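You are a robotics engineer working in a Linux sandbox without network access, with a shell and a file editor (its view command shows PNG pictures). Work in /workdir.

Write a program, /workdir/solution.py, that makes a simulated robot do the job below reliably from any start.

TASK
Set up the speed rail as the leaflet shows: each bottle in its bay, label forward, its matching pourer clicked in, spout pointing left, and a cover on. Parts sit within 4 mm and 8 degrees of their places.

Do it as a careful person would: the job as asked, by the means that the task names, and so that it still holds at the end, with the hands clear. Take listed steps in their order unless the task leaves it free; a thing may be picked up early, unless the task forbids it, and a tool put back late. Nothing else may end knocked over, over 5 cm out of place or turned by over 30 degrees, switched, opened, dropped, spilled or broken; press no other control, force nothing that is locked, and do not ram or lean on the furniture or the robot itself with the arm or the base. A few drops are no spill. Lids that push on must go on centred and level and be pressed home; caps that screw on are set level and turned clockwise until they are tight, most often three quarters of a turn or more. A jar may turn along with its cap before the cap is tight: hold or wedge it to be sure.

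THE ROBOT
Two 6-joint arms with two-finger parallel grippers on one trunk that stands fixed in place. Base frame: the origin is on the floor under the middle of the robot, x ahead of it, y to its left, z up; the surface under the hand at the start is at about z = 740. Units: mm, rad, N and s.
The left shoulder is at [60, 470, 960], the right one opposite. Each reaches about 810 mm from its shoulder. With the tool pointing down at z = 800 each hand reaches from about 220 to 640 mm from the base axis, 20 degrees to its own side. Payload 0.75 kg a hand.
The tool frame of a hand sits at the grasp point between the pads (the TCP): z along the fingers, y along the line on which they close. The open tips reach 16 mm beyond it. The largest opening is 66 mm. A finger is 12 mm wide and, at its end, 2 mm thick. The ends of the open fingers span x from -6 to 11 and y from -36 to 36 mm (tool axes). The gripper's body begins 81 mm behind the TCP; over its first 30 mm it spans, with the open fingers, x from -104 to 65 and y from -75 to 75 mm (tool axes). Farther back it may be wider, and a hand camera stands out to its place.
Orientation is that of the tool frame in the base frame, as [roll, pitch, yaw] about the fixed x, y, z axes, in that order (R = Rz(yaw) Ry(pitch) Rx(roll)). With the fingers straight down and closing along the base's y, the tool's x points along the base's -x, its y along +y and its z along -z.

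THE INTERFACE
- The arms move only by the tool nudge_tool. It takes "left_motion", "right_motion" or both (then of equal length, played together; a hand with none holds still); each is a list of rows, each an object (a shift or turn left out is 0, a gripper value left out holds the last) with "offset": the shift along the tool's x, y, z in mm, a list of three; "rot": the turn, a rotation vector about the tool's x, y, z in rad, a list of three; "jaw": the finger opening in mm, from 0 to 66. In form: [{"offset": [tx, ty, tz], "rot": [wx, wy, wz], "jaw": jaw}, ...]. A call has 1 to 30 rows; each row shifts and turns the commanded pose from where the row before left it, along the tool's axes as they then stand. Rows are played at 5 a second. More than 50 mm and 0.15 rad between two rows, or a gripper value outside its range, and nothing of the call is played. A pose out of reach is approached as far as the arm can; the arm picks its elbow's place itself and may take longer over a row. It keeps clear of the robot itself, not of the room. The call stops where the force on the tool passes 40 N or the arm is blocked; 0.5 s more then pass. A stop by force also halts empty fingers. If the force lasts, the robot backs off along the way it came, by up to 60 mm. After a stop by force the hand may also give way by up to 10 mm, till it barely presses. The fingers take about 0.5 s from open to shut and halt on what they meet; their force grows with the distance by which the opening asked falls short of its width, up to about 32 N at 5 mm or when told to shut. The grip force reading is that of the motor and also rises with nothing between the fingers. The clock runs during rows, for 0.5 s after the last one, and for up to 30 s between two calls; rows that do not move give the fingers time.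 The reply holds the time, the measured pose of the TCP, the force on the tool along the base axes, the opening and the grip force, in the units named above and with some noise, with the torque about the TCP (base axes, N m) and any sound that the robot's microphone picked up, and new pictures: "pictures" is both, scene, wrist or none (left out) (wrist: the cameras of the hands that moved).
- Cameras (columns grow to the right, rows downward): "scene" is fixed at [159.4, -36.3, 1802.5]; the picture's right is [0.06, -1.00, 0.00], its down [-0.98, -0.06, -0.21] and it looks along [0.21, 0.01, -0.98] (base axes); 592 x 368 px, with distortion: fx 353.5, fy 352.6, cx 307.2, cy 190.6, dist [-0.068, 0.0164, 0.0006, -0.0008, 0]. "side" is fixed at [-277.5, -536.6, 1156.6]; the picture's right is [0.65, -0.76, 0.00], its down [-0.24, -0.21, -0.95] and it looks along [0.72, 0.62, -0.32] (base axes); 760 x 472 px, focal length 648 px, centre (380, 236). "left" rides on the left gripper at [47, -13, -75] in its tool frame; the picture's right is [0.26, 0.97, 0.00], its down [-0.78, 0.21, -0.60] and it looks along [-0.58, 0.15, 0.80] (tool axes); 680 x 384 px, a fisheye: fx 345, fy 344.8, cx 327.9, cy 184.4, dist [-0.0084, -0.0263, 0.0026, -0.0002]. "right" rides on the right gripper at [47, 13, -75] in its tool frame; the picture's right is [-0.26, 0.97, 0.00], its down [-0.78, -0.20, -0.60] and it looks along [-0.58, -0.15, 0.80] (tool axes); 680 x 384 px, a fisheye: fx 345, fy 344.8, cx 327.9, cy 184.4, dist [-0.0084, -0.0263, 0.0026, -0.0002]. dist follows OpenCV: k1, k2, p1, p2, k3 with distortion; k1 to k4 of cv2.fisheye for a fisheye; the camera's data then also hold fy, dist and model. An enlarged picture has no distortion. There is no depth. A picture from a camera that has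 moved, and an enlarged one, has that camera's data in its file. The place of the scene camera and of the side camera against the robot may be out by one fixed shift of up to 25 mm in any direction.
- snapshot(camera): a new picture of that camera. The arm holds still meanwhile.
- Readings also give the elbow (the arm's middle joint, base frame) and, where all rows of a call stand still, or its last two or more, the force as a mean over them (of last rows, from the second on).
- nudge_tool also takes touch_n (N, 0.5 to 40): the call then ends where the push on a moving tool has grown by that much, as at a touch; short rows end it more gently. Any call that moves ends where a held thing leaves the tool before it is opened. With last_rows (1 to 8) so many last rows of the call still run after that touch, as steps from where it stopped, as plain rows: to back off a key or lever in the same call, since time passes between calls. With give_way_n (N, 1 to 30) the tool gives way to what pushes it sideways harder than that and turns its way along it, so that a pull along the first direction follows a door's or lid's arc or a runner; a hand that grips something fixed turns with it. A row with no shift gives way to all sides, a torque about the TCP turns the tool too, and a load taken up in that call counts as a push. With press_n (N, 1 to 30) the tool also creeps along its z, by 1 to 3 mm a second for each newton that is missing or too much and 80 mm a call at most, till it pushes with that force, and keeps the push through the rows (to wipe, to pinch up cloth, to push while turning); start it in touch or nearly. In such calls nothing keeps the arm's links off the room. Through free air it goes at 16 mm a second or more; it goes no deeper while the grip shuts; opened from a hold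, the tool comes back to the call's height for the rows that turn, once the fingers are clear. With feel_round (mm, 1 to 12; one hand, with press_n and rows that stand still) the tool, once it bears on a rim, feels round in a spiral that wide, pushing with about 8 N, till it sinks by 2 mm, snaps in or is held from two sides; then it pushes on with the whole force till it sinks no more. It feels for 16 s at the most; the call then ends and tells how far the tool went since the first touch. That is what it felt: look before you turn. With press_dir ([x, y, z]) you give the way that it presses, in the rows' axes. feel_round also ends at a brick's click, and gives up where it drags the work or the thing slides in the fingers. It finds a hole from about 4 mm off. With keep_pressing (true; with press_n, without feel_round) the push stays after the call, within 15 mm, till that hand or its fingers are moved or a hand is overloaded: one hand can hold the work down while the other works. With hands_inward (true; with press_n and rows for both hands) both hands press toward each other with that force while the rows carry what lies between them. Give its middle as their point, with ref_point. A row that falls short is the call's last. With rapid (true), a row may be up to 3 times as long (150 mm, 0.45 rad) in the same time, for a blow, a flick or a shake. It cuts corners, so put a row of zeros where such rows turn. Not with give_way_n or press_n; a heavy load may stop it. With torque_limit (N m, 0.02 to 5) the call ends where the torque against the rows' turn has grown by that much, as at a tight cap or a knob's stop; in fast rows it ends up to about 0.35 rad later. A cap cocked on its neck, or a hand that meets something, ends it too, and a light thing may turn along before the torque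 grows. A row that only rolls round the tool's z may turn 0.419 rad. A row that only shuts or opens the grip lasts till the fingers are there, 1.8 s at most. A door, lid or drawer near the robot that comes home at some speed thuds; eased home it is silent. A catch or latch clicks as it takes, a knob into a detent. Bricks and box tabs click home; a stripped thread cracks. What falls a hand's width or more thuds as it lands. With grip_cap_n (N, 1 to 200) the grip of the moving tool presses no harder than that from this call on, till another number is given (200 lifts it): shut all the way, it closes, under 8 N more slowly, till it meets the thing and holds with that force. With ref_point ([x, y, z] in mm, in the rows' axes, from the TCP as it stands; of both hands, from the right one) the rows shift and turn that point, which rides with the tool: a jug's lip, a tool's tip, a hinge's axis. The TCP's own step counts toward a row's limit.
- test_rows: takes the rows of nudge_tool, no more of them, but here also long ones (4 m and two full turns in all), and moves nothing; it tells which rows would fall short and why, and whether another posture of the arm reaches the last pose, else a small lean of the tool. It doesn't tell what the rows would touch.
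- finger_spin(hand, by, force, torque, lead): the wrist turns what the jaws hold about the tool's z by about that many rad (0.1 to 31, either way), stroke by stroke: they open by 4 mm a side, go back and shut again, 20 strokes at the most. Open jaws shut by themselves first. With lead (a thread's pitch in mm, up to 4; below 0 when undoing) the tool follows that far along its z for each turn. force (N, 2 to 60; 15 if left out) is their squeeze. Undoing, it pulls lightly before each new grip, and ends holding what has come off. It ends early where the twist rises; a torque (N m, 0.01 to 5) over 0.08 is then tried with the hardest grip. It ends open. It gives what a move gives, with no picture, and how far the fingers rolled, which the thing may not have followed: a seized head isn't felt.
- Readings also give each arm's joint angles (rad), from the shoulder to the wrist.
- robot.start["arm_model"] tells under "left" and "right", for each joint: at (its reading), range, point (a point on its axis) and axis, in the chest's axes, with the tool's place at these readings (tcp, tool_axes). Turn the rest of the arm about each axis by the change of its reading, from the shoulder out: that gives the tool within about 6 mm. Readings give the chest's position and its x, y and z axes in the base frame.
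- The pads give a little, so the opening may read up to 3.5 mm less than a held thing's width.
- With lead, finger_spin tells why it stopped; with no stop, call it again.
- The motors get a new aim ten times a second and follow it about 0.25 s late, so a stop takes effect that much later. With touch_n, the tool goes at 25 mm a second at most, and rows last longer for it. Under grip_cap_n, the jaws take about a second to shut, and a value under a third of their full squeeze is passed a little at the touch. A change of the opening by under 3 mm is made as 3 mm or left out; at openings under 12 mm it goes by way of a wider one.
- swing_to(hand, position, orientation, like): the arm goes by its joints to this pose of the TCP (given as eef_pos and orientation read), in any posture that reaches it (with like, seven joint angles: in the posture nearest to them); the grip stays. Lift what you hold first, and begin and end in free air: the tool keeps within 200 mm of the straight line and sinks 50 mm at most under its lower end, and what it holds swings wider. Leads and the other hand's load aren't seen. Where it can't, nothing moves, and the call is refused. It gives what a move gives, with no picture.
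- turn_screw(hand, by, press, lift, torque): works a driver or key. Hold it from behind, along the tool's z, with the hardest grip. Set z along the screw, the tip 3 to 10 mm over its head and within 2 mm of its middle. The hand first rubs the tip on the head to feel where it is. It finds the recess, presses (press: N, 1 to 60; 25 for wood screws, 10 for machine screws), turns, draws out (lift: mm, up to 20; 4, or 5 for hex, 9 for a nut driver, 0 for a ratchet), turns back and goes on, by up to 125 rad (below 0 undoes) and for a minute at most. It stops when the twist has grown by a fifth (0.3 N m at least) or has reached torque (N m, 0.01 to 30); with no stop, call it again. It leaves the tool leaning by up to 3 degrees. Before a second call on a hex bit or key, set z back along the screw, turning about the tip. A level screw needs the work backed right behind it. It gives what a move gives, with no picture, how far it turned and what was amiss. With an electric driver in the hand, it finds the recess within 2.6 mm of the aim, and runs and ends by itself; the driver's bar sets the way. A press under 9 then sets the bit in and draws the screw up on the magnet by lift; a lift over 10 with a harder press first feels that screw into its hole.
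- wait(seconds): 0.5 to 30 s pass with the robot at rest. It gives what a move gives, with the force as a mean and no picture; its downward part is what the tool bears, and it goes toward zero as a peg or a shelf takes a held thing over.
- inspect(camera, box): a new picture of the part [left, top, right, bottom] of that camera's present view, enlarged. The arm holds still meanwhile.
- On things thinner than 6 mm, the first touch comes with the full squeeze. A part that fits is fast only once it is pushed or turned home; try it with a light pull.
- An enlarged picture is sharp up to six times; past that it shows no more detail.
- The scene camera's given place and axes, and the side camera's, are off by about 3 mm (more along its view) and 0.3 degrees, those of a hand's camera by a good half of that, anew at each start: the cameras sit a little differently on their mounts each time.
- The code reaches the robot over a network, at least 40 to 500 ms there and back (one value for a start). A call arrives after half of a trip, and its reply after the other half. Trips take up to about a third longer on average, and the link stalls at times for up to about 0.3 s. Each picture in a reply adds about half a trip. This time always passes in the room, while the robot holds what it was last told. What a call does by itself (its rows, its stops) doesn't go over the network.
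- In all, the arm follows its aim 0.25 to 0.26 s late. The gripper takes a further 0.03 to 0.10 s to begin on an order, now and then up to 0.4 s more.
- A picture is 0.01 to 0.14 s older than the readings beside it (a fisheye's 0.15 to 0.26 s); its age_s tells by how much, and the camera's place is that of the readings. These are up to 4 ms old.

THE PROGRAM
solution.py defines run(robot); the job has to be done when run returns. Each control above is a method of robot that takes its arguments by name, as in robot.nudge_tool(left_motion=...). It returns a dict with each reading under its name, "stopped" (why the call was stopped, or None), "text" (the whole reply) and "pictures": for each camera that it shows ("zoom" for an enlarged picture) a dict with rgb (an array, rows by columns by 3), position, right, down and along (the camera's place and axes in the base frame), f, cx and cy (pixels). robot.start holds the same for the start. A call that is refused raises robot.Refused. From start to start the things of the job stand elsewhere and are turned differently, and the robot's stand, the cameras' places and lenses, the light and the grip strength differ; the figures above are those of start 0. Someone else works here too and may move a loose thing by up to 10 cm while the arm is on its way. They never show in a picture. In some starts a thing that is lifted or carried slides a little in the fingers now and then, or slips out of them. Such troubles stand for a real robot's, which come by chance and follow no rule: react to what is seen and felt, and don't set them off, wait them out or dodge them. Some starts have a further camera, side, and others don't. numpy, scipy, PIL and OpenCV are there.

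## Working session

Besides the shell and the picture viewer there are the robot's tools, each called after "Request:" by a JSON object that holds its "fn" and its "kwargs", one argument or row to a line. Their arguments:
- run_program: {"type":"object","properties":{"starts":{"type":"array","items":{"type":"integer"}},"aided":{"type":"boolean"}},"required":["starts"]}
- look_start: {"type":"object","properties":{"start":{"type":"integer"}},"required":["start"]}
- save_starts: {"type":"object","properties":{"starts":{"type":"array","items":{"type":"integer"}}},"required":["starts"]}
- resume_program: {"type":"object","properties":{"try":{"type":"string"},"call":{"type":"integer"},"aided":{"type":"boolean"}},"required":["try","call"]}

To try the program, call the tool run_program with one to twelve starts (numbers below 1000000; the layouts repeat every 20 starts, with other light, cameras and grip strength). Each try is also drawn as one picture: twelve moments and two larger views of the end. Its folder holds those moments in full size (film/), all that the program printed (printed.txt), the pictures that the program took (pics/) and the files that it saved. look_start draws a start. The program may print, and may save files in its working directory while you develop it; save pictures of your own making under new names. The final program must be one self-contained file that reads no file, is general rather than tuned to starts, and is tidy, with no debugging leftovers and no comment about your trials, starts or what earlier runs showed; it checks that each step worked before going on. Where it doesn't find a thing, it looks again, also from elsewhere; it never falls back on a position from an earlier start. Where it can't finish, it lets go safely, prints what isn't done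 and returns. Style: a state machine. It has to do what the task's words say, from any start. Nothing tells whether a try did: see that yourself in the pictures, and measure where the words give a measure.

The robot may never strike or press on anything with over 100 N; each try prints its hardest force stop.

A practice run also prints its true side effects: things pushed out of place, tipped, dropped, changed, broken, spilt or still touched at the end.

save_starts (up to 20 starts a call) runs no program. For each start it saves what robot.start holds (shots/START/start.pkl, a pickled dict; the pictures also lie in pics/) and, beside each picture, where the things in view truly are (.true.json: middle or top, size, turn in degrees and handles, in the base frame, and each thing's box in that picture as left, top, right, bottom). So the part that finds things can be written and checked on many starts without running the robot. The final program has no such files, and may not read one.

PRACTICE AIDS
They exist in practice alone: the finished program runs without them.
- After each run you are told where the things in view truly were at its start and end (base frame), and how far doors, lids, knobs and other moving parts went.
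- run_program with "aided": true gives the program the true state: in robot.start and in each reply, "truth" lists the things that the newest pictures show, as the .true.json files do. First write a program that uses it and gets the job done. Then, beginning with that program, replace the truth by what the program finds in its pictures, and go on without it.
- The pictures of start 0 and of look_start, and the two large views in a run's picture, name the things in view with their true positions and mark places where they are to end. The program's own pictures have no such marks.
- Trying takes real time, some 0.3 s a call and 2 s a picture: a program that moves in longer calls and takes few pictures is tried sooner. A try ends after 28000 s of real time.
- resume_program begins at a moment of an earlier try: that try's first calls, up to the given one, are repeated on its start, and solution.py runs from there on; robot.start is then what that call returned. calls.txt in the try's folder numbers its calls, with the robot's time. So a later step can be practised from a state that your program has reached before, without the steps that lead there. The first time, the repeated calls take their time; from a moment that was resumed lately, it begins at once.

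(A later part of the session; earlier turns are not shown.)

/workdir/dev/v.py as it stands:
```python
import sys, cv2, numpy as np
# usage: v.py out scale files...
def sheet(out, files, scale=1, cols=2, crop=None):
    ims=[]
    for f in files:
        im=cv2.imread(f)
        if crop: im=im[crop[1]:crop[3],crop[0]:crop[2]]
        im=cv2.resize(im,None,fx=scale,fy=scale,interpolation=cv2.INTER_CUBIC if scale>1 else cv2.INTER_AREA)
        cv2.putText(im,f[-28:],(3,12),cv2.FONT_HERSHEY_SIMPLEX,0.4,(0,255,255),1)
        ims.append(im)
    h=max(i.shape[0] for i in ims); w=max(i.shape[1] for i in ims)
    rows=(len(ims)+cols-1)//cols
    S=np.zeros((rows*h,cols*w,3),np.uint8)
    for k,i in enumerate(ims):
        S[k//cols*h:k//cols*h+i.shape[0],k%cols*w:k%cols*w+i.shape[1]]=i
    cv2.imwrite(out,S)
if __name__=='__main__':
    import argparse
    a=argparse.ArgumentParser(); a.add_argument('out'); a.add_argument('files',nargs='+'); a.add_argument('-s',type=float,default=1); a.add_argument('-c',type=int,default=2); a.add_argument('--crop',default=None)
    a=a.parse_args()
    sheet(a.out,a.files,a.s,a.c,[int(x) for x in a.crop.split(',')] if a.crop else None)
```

View /workdir/dev/a.png

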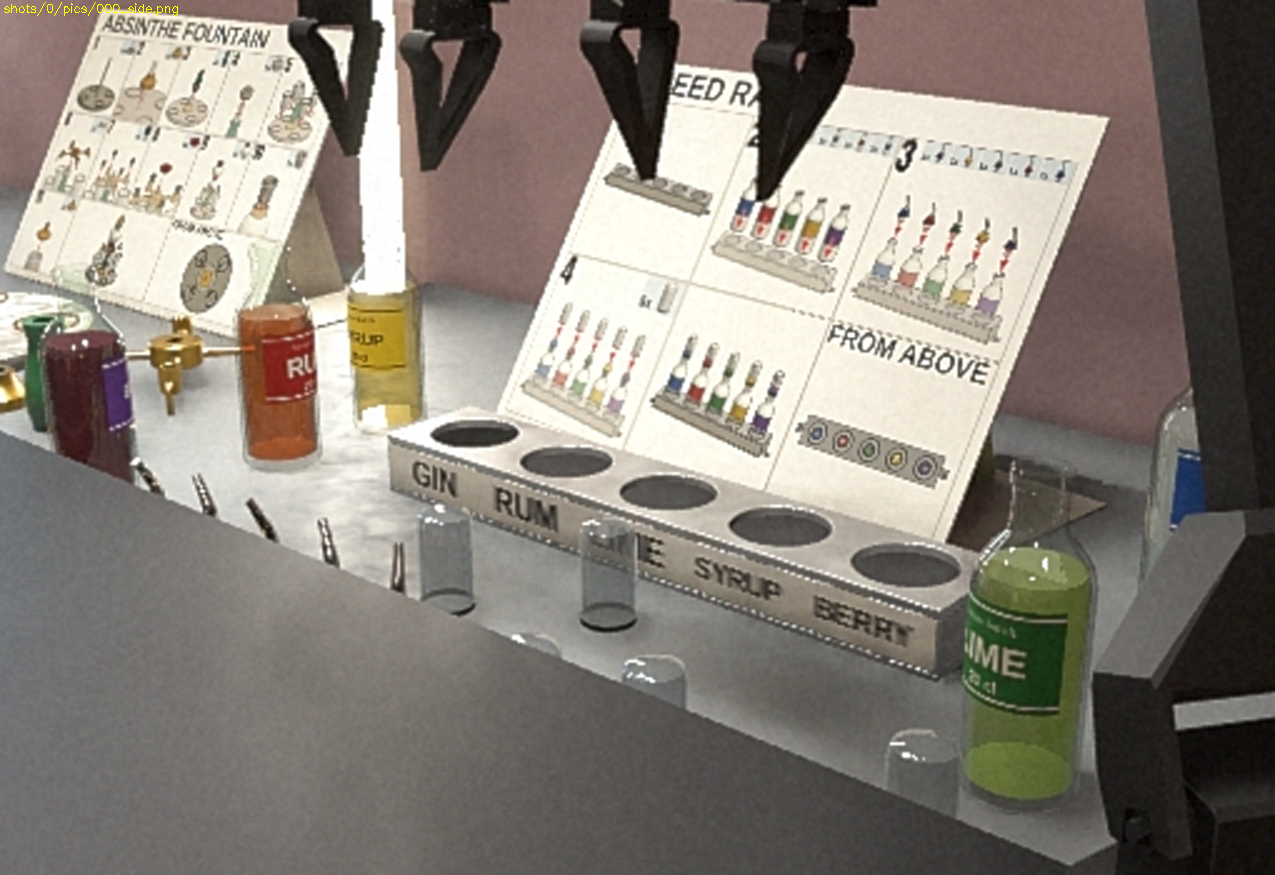

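View /workdir/dev/b.png

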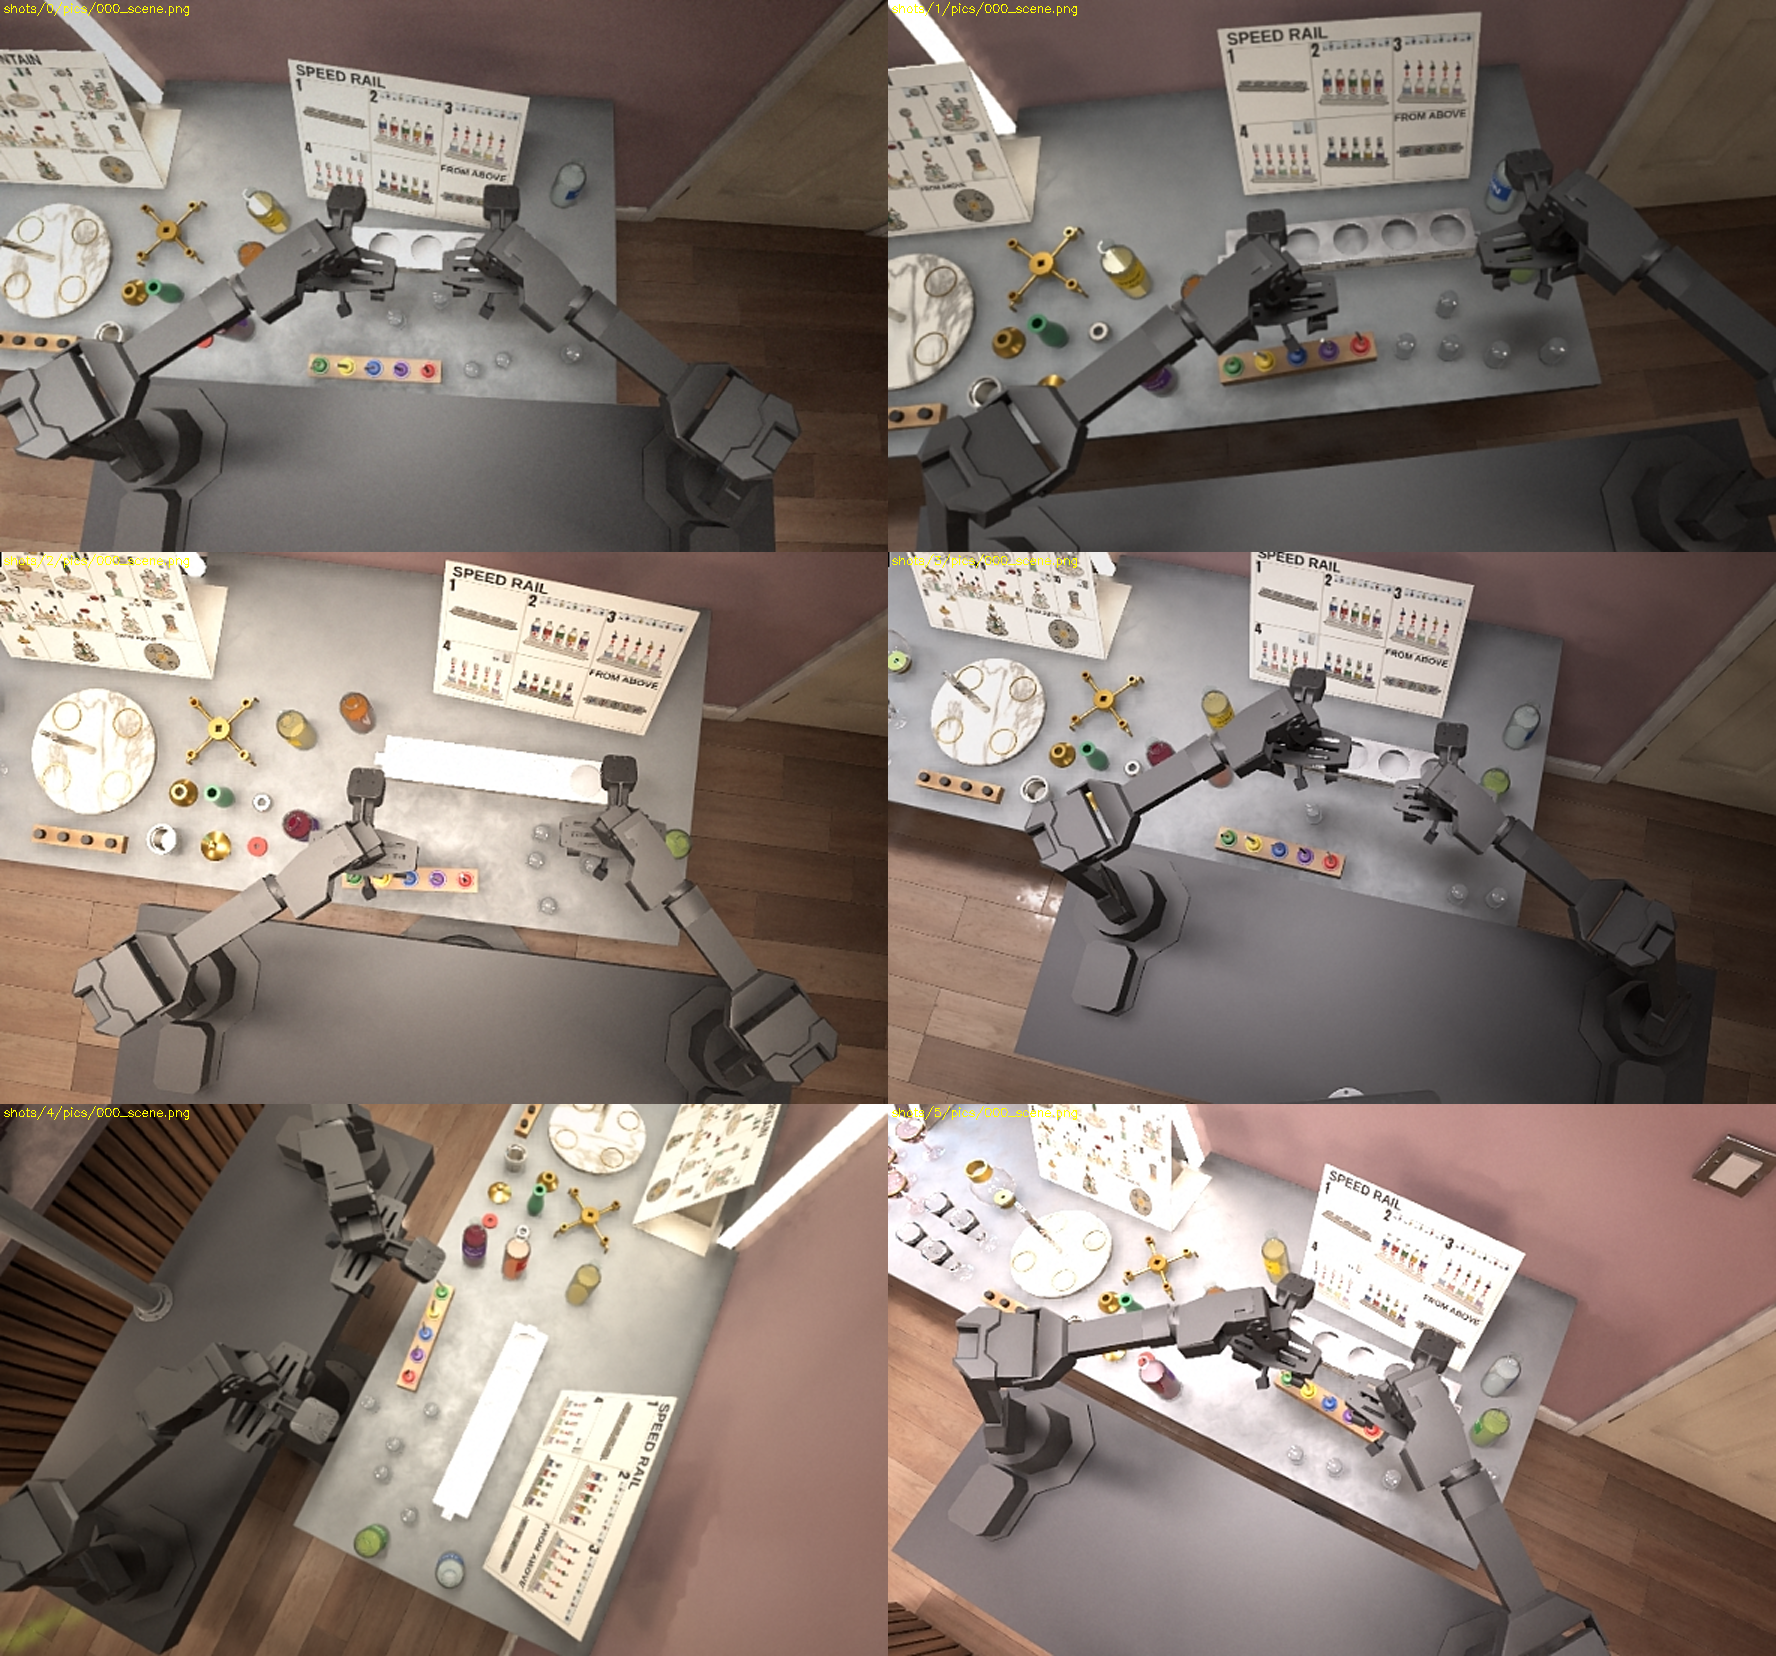

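```bash
cd /workdir; python3 dev/v.py dev/a.png shots/{6,7,8,9,10,11,12,13,14,15,16,17,18,19}/pics/000_scene.png -s 1.0 -c 3
python3 - <<'E'
import pickle, numpy as np
np.set_printoptions(precision=2,suppress=True,linewidth=200)
for s in range(20):
    S=pickle.load(open(f'shots/{s}/start.pkl','rb'))
    P=S['pictures']
    print(s,list(P), 'L',S['left_eef_pos'],S['left_orientation'],'R',S['right_eef_pos'],S['right_orientation'], S['chest position'])
    for c in ['scene','side']:
        if c in P: print('    ',c,P[c]['position'],P[c]['along'],P[c]['f'],P[c]['rgb'].shape,P[c].get('dist'))
    print('    ',P['left']['f'],P['left']['cx'],P['left']['cy'],P['left']['rgb'].shape,P['left'].get('model'),P['left'].get('dist'), S['arm_model']['left']['point'][1])
E
```

```text
0 ['scene', 'right', 'left', 'side'] L [328.9, 128.0, 1008.7] [3.129, -0.009, 3.138] R [341.4, -87.1, 1019.5] [-3.128, -0.01, -3.138] [0.1, 0.1, 960.0]
     scene [ 159.4  -36.3 1802.5] [ 0.21  0.01 -0.98] 353.5 (368, 592, 3) [-0.07  0.02  0.   -0.    0.  ]
     side [-277.5 -536.6 1156.6] [ 0.72  0.62 -0.32] 648.4 (472, 760, 3) None
     345.0 327.9 184.4 (384, 680, 3) fisheye [-0.01 -0.03  0.   -0.  ] [60.0, 470.0, 0.0]
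1 ['scene', 'right', 'left', 'side'] L [347.8, 52.8, 963.5] [3.128, -0.01, 3.136] R [361.6, -262.3, 1024.7] [-3.133, -0.012, -3.138] [0.1, 0.2, 960.0]
     scene [  68.1  -12.7 1772.3] [ 0.37 -0.04 -0.93] 424.7 (368, 592, 3) [-0.07  0.02  0.   -0.    0.  ]
     side [  -2.3 1086.8 1363.8] [ 0.3  -0.88 -0.36] 648.4 (472, 760, 3) None
     345.0 327.9 184.4 (384, 680, 3) fisheye [-0.01 -0.03  0.   -0.  ] [60.0, 470.0, 0.0]
2 ['scene', 'right', 'left', 'side'] L [310.3, 169.0, 1047.5] [3.131, -0.011, 3.14] R [376.9, -178.5, 1007.3] [-3.131, -0.01, -3.136] [-0.1, -0.2, 960.0]
     scene [ 273.9   16.2 2126.7] [ 0.07  0.01 -1.  ] 478.7 (368, 592, 3) [-0.07  0.02  0.   -0.    0.  ]
     side [ 253.5  807.9 1200. ] [ 0.19 -0.91 -0.38] 648.4 (472, 760, 3) None
     345.0 327.9 184.4 (384, 680, 3) fisheye [-0.01 -0.03  0.   -0.  ] [60.0, 470.0, 0.0]
3 ['scene', 'right', 'left', 'side'] L [303.1, 182.5, 1093.2] [3.133, -0.01, 3.139] R [284.2, -46.2, 1046.0] [-3.127, -0.009, -3.136] [-0.1, -0.0, 960.1]
     scene [ -46.7   16.4 2143.4] [ 0.25  0.06 -0.97] 478.7 (368, 592, 3) [-0.07  0.02  0.   -0.    0.  ]
     side [ 138.5 1033.  1160.8] [ 0.26 -0.92 -0.29] 648.4 (472, 760, 3) None
     345.0 327.9 184.4 (384, 680, 3) fisheye [-0.01 -0.03  0.   -0.  ] [60.0, 470.0, 0.0]
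4 ['scene', 'right', 'left', 'side'] L [304.4, 180.3, 1079.8] [3.131, -0.009, 3.14] R [276.8, -79.0, 1078.1] [-3.13, -0.011, -3.136] [-0.1, -0.0, 960.1]
     scene [ 560.1  -74.5 1766. ] [-0.08  0.18 -0.98] 309.8 (368, 592, 3) [-0.07  0.02  0.   -0.    0.  ]
     side [ 225.6  924.  1090. ] [ 0.29 -0.93 -0.23] 648.4 (472, 760, 3) None
     345.0 327.9 184.4 (384, 680, 3) fisheye [-0.01 -0.03  0.   -0.  ] [60.0, 470.0, 0.0]
5 ['scene', 'right', 'left', 'side'] L [345.4, 70.4, 1006.1] [3.126, -0.009, 3.138] R [319.9, -149.8, 1067.2] [-3.13, -0.009, -3.138] [-0.0, 0.1, 959.9]
     scene [ 128.4 -144.8 1757.2] [ 0.3   0.15 -0.94] 328.2 (368, 592, 3) [-0.07  0.02  0.   -0.    0.  ]
     side [  74.7 1087.  1411. ] [ 0.25 -0.87 -0.43] 648.4 (472, 760, 3) None
     345.0 327.9 184.4 (384, 680, 3) fisheye [-0.01 -0.03  0.   -0.  ] [60.0, 470.0, 0.0]
6 ['scene', 'right', 'left', 'side'] L [326.6, 134.4, 1056.6] [3.128, -0.009, 3.14] R [326.9, -132.4, 1055.0] [-3.129, -0.009, -3.138] [-0.1, -0.1, 960.0]
     scene [  49.1  -89.  1820.8] [ 0.32  0.1  -0.94] 343.3 (368, 592, 3) [-0.07  0.02  0.   -0.    0.  ]
     side [ 158.7 -841.9 1163. ] [ 0.3   0.9  -0.32] 648.4 (472, 760, 3) None
     345.0 327.9 184.4 (384, 680, 3) fisheye [-0.01 -0.03  0.   -0.  ] [60.0, 470.0, 0.0]
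7 ['scene', 'right', 'left', 'side'] L [316.9, 156.9, 1068.2] [3.128, -0.009, 3.14] R [273.2, -93.3, 1061.1] [-3.128, -0.007, -3.137] [-0.1, 0.0, 959.9]
     scene [   1.   -34.6 2110.7] [ 0.28  0.07 -0.96] 462.2 (368, 592, 3) [-0.07  0.02  0.   -0.    0.  ]
     side [  71.6 -696.  1191.5] [ 0.38  0.85 -0.37] 640.0 (472, 760, 3) None
     345.0 327.9 184.4 (384, 680, 3) fisheye [-0.01 -0.03  0.   -0.  ] [60.0, 470.0, 0.0]
8 ['scene', 'right', 'left', 'side'] L [280.8, 67.5, 1067.9] [3.129, -0.009, 3.134] R [372.0, -188.4, 1012.7] [-3.131, -0.01, -3.137] [0.0, -0.0, 960.0]
     scene [  12.6   54.  2114.1] [ 0.3  -0.08 -0.95] 478.7 (368, 592, 3) [-0.07  0.02  0.   -0.    0.  ]
     side [  33.4  792.8 1205.1] [ 0.34 -0.87 -0.36] 648.4 (472, 760, 3) None
     345.0 327.9 184.4 (384, 680, 3) fisheye [-0.01 -0.03  0.   -0.  ] [60.0, 470.0, 0.0]
9 ['scene', 'right', 'left', 'side'] L [330.3, 123.7, 1047.9] [3.131, -0.011, 3.136] R [319.4, -149.7, 1066.2] [-3.13, -0.01, -3.138] [-0.1, 0.1, 960.0]
     scene [ 164.   135.1 1773.8] [ 0.31 -0.03 -0.95] 438.5 (368, 592, 3) [-0.07  0.02  0.   -0.    0.  ]
     side [ 352.1  922.6 1176.3] [ 0.18 -0.92 -0.34] 648.4 (472, 760, 3) None
     345.0 327.9 184.4 (384, 680, 3) fisheye [-0.01 -0.03  0.   -0.  ] [60.0, 470.0, 0.0]
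10 ['scene', 'right', 'left', 'side'] L [322.0, 145.4, 1009.1] [3.131, -0.007, 3.14] R [334.2, -113.4, 1051.9] [-3.128, -0.009, -3.136] [-0.1, 0.1, 959.9]
     scene [  -0.9   64.3 2093.2] [ 0.3  -0.06 -0.95] 478.7 (368, 592, 3) [-0.07  0.02  0.   -0.    0.  ]
     side [ 294.6 -802.3 1146.9] [ 0.05  0.94 -0.33] 648.4 (472, 760, 3) None
     345.0 327.9 184.4 (384, 680, 3) fisheye [-0.01 -0.03  0.   -0.  ] [60.0, 470.0, 0.0]
11 ['scene', 'right', 'left', 'side'] L [346.6, 233.1, 1053.1] [3.131, -0.012, 3.138] R [276.6, -80.0, 1052.7] [-3.129, -0.005, -3.136] [-0.2, 0.0, 959.9]
     scene [ 114.4  317.1 1729.5] [ 0.31 -0.26 -0.91] 360.1 (368, 592, 3) [-0.07  0.02  0.   -0.    0.  ]
     side [ 137.8 1274.1 1112.7] [ 0.24 -0.96 -0.16] 648.4 (472, 760, 3) None
     345.0 327.9 184.4 (384, 680, 3) fisheye [-0.01 -0.03  0.   -0.  ] [60.0, 470.0, 0.0]
12 ['scene', 'right', 'left', 'side'] L [346.0, 63.6, 1002.6] [3.129, -0.009, 3.138] R [338.0, -245.5, 1020.9] [-3.133, -0.008, -3.138] [0.1, 0.1, 960.2]
     scene [ 125.4   55.4 1736.5] [ 0.29 -0.15 -0.95] 402.3 (368, 592, 3) [-0.07  0.02  0.   -0.    0.  ]
     side [   21.2 -1127.6  1325.5] [ 0.33  0.87 -0.37] 648.4 (472, 760, 3) None
     345.0 327.9 184.4 (384, 680, 3) fisheye [-0.01 -0.03  0.   -0.  ] [60.0, 470.0, 0.0]
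13 ['scene', 'right', 'left', 'side'] L [309.0, 171.1, 1083.9] [3.131, -0.01, 3.14] R [273.8, -90.2, 1079.4] [-3.13, -0.009, -3.136] [0.1, -0.2, 960.0]
     scene [ 347.7  393.5 2149.4] [ 0.01 -0.22 -0.98] 432.8 (368, 592, 3) [-0.07  0.02  0.   -0.    0.  ]
     side [  18.6  898.1 1211.4] [ 0.43 -0.84 -0.34] 648.4 (472, 760, 3) None
     345.0 327.9 184.4 (384, 680, 3) fisheye [-0.01 -0.03  0.   -0.  ] [60.0, 470.0, 0.0]
14 ['scene', 'right', 'left', 'side'] L [345.3, 71.7, 1029.8] [3.126, -0.011, 3.138] R [303.0, -181.7, 1076.0] [-3.129, -0.007, -3.14] [-0.2, 0.1, 959.9]
     scene [ 588.6  189.7 2079.2] [-0.21 -0.16 -0.97] 459.2 (368, 592, 3) [-0.07  0.02  0.   -0.    0.  ]
     side [ 180.9  787.3 1138.3] [ 0.26 -0.91 -0.32] 644.8 (472, 760, 3) None
     345.0 327.9 184.4 (384, 680, 3) fisheye [-0.01 -0.03  0.   -0.  ] [60.0, 470.0, 0.0]
15 ['scene', 'right', 'left', 'side'] L [280.9, 68.9, 1086.9] [3.126, -0.007, 3.138] R [371.8, -188.5, 991.1] [-3.131, -0.011, -3.136] [0.0, -0.0, 960.0]
     scene [  98.3   14.  1782.9] [ 0.35 -0.08 -0.93] 458.8 (368, 592, 3) [-0.07  0.02  0.   -0.    0.  ]
     side [ 125.7 -847.3 1096.3] [ 0.38  0.88 -0.28] 648.4 (472, 760, 3) None
     345.0 327.9 184.4 (384, 680, 3) fisheye [-0.01 -0.03  0.   -0.  ] [60.0, 470.0, 0.0]
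16 ['scene', 'right', 'left', 'side'] L [282.5, 57.5, 1049.4] [3.126, -0.007, 3.138] R [333.9, -251.2, 1090.7] [-3.133, -0.011, -3.14] [0.2, 0.1, 960.0]
     scene [ 583.3  226.  1752.8] [-0.13 -0.3  -0.94] 358.0 (368, 592, 3) [-0.07  0.02  0.   -0.    0.  ]
     side [ 198.4  775.7 1117.3] [ 0.28 -0.93 -0.25] 648.4 (472, 760, 3) None
     345.0 327.9 184.4 (384, 680, 3) fisheye [-0.01 -0.03  0.   -0.  ] [60.0, 470.0, 0.0]
17 ['scene', 'right', 'left', 'side'] L [341.6, 84.1, 1002.1] [3.129, -0.011, 3.138] R [346.8, -233.0, 1088.9] [-3.131, -0.011, -3.14] [-0.0, 0.0, 959.9]
     scene [  56.2   96.3 1821.3] [ 0.35 -0.16 -0.92] 410.6 (368, 592, 3) [-0.07  0.02  0.   -0.    0.  ]
     side [ 297.2 -867.2 1220.5] [ 0.14  0.9  -0.4 ] 602.5 (472, 760, 3) None
     345.0 327.9 184.4 (384, 680, 3) fisheye [-0.01 -0.03  0.   -0.  ] [60.0, 470.0, 0.0]
18 ['scene', 'right', 'left', 'side'] L [344.9, 70.8, 963.5] [3.126, -0.011, 3.138] R [375.2, -181.4, 1000.5] [-3.131, -0.012, -3.138] [0.1, 0.1, 959.9]
     scene [ 538.8  -13.7 1795.5] [-0.19 -0.04 -0.98] 402.6 (368, 592, 3) [-0.07  0.02  0.   -0.    0.  ]
     side [ 201.6 -820.1 1218.6] [ 0.27  0.88 -0.4 ] 648.4 (472, 760, 3) None
     345.0 327.9 184.4 (384, 680, 3) fisheye [-0.01 -0.03  0.   -0.  ] [60.0, 470.0, 0.0]
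19 ['scene', 'right', 'left', 'side'] L [351.5, 226.2, 1032.7] [3.133, -0.011, 3.14] R [350.8, -25.9, 962.9] [-3.126, -0.008, -3.138] [-0.2, 0.1, 960.0]
     scene [  61.    42.  1817.1] [ 0.27  0.07 -0.96] 373.1 (368, 592, 3) [-0.07  0.02  0.   -0.    0.  ]
     side [ 372.7 -743.  1169.5] [-0.08  0.94 -0.34] 645.9 (472, 760, 3) None
     345.0 327.9 184.4 (384, 680, 3) fisheye [-0.01 -0.03  0.   -0.  ] [60.0, 470.0, 0.0]
```

View /workdir/dev/a.png

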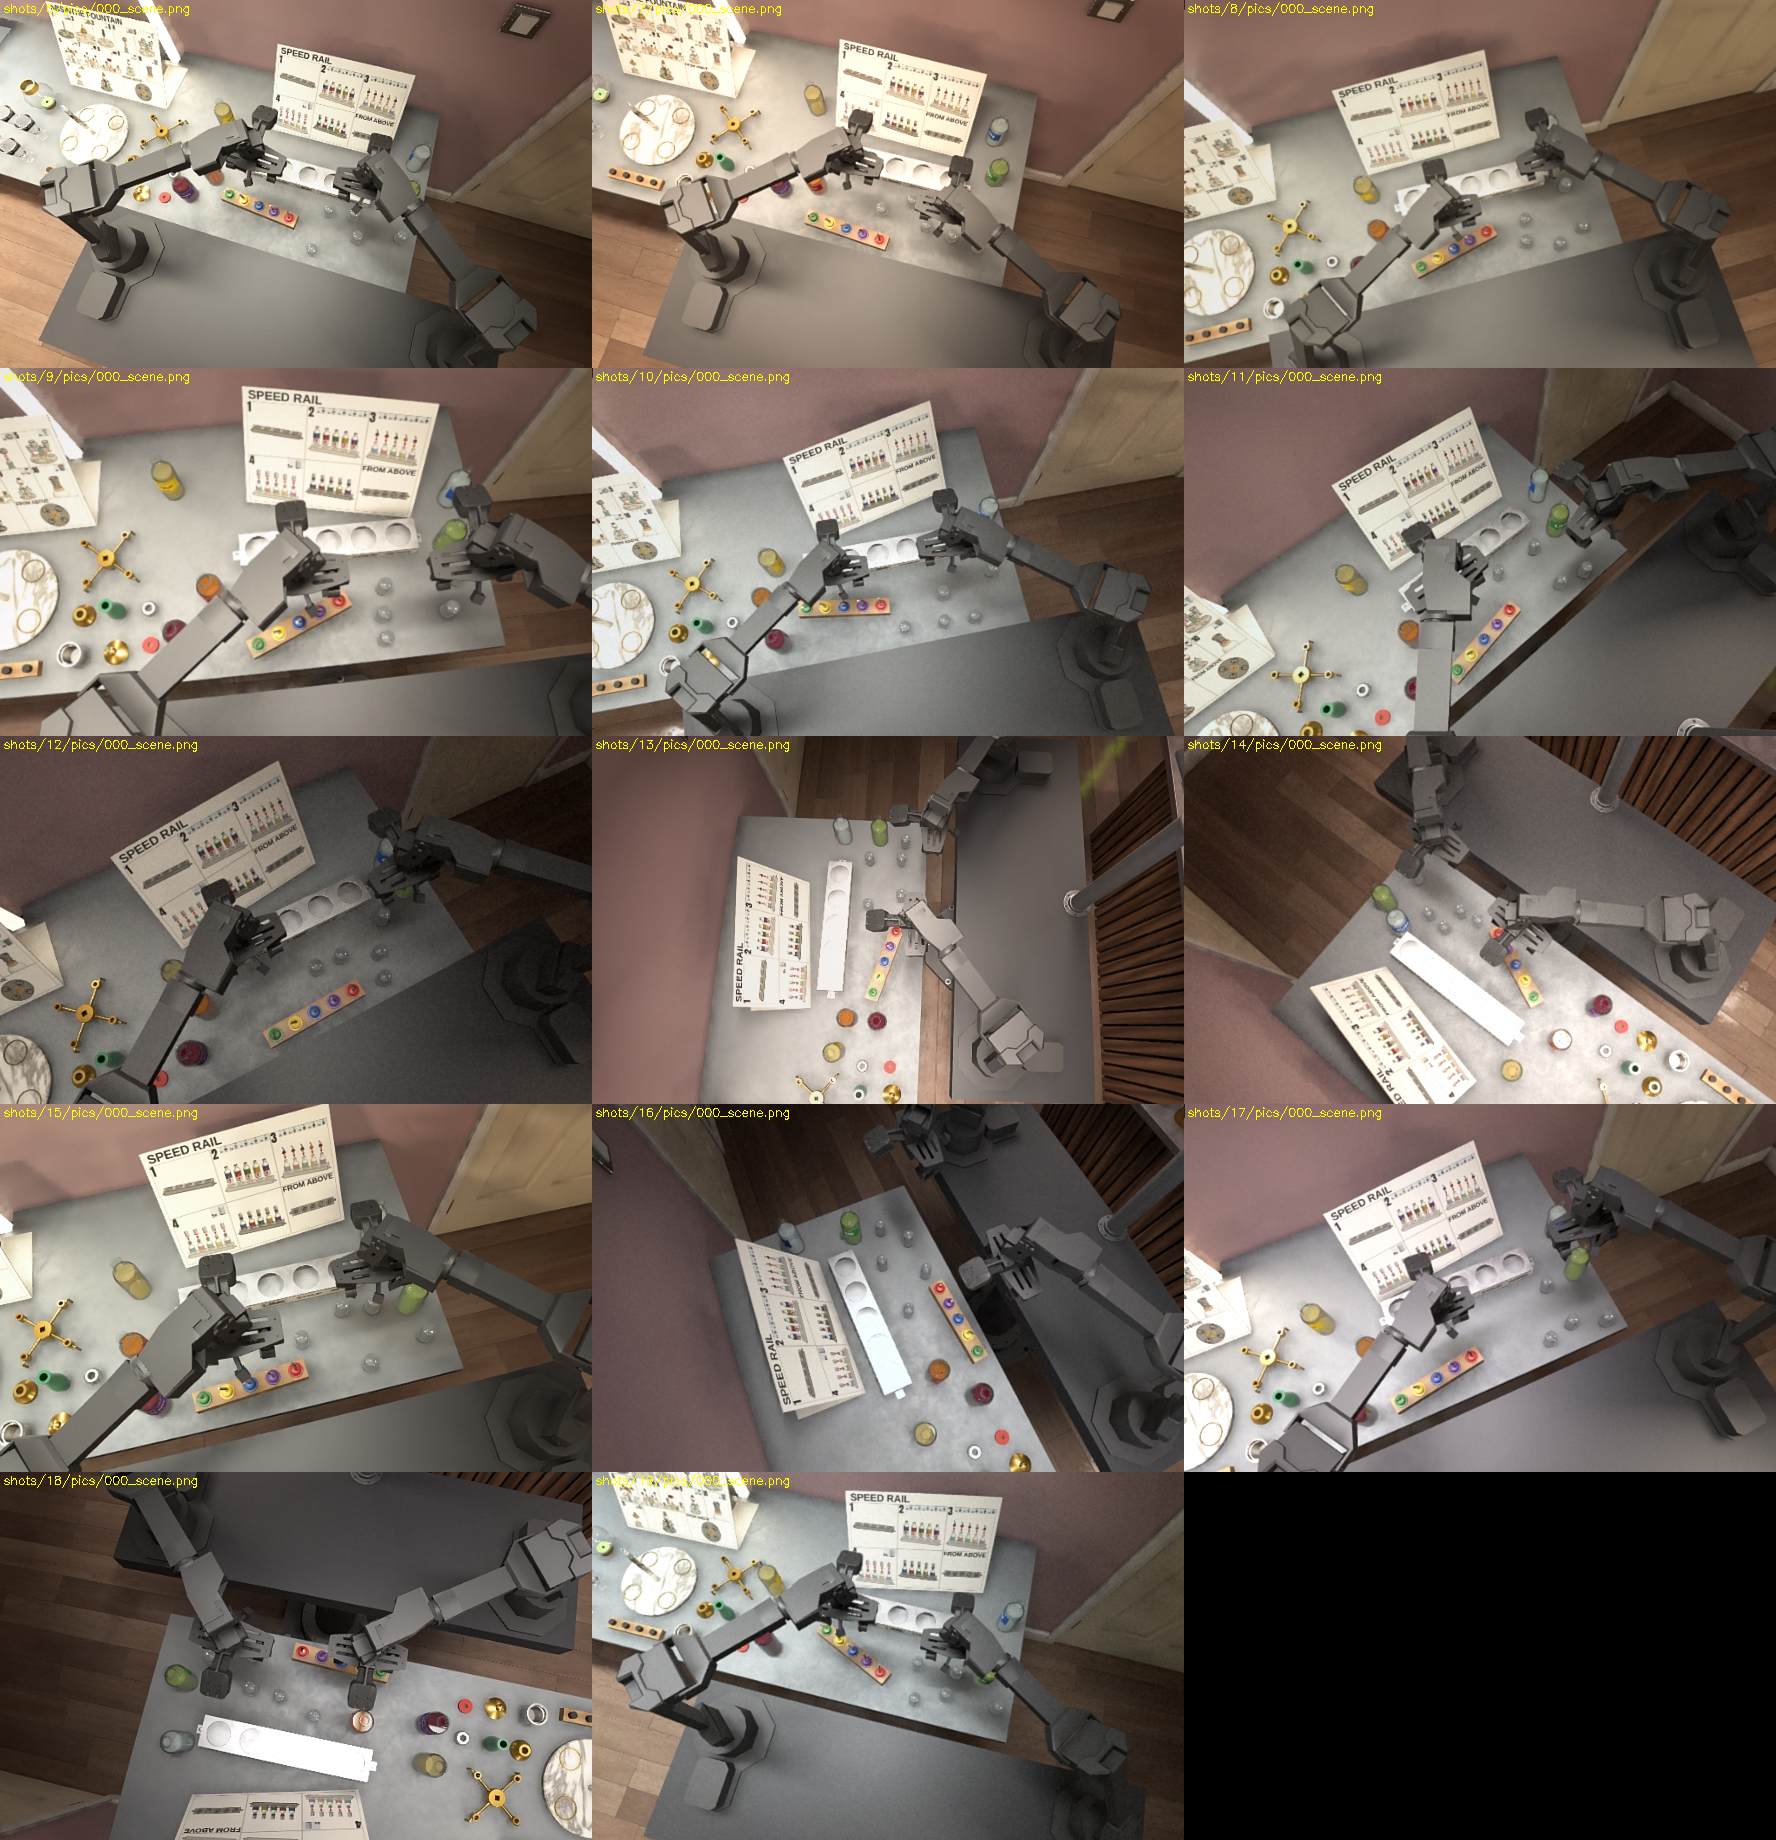

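Request:
{"fn": "look_start", "kwargs": {
  "start": 2
}}

```text
time_s: 0.0
left_eef_pos: [310.3, 169.0, 1047.5]
left_orientation: [3.131, -0.011, 3.14]
left_contact_force: [-1.0, 0.9, -0.3]
left_ft_torque: [-0.02, -0.05, 0.01]
left_gripper_width: 66.1
left_grasp_force: 0.1
left_joint angles: [0.876, 0.119, 0.0, 1.464, 0.002, 1.574, 0.873]
left_elbow: [121.1, 396.6, 1251.1]
right_eef_pos: [376.9, -178.5, 1007.3]
right_orientation: [-3.131, -0.01, -3.136]
right_contact_force: [0.0, 0.8, -0.5]
right_ft_torque: [0.02, 0.03, 0.05]
right_gripper_width: 66.1
right_grasp_force: 0.0
right_joint angles: [0.744, 0.26, 0.0, 1.401, 0.0, 1.494, 0.738]
right_elbow: [159.0, -378.9, 1234.9]
chest position: [-0.1, -0.2, 960.0]
chest axes: [[1.0, 0.0, 0.0], [0.0, 1.0, 0.0], [0.0, 0.0, 1.0]]
pictures: runs/002_start2/pics/000_scene.png, runs/002_start2/pics/000_right.png, runs/002_start2/pics/000_left.png, runs/002_start2/pics/000_side.png
```

```bash
cd /workdir; python3 dev/v.py dev/a.png runs/002_start2/pics/000_*.png -s 1.3 -c 2;  python3 dev/v.py dev/b.png shots/{1,3,6,7,10,12}/pics/000_side.png -s 1.2 -c 2; ls -R runs
```

```text
runs:
002_start2

runs/002_start2:
pics

runs/002_start2/pics:
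000_left.json
000_left.png
000_right.json
000_right.png
000_scene.json
000_scene.png
000_side.json
000_side.png
```

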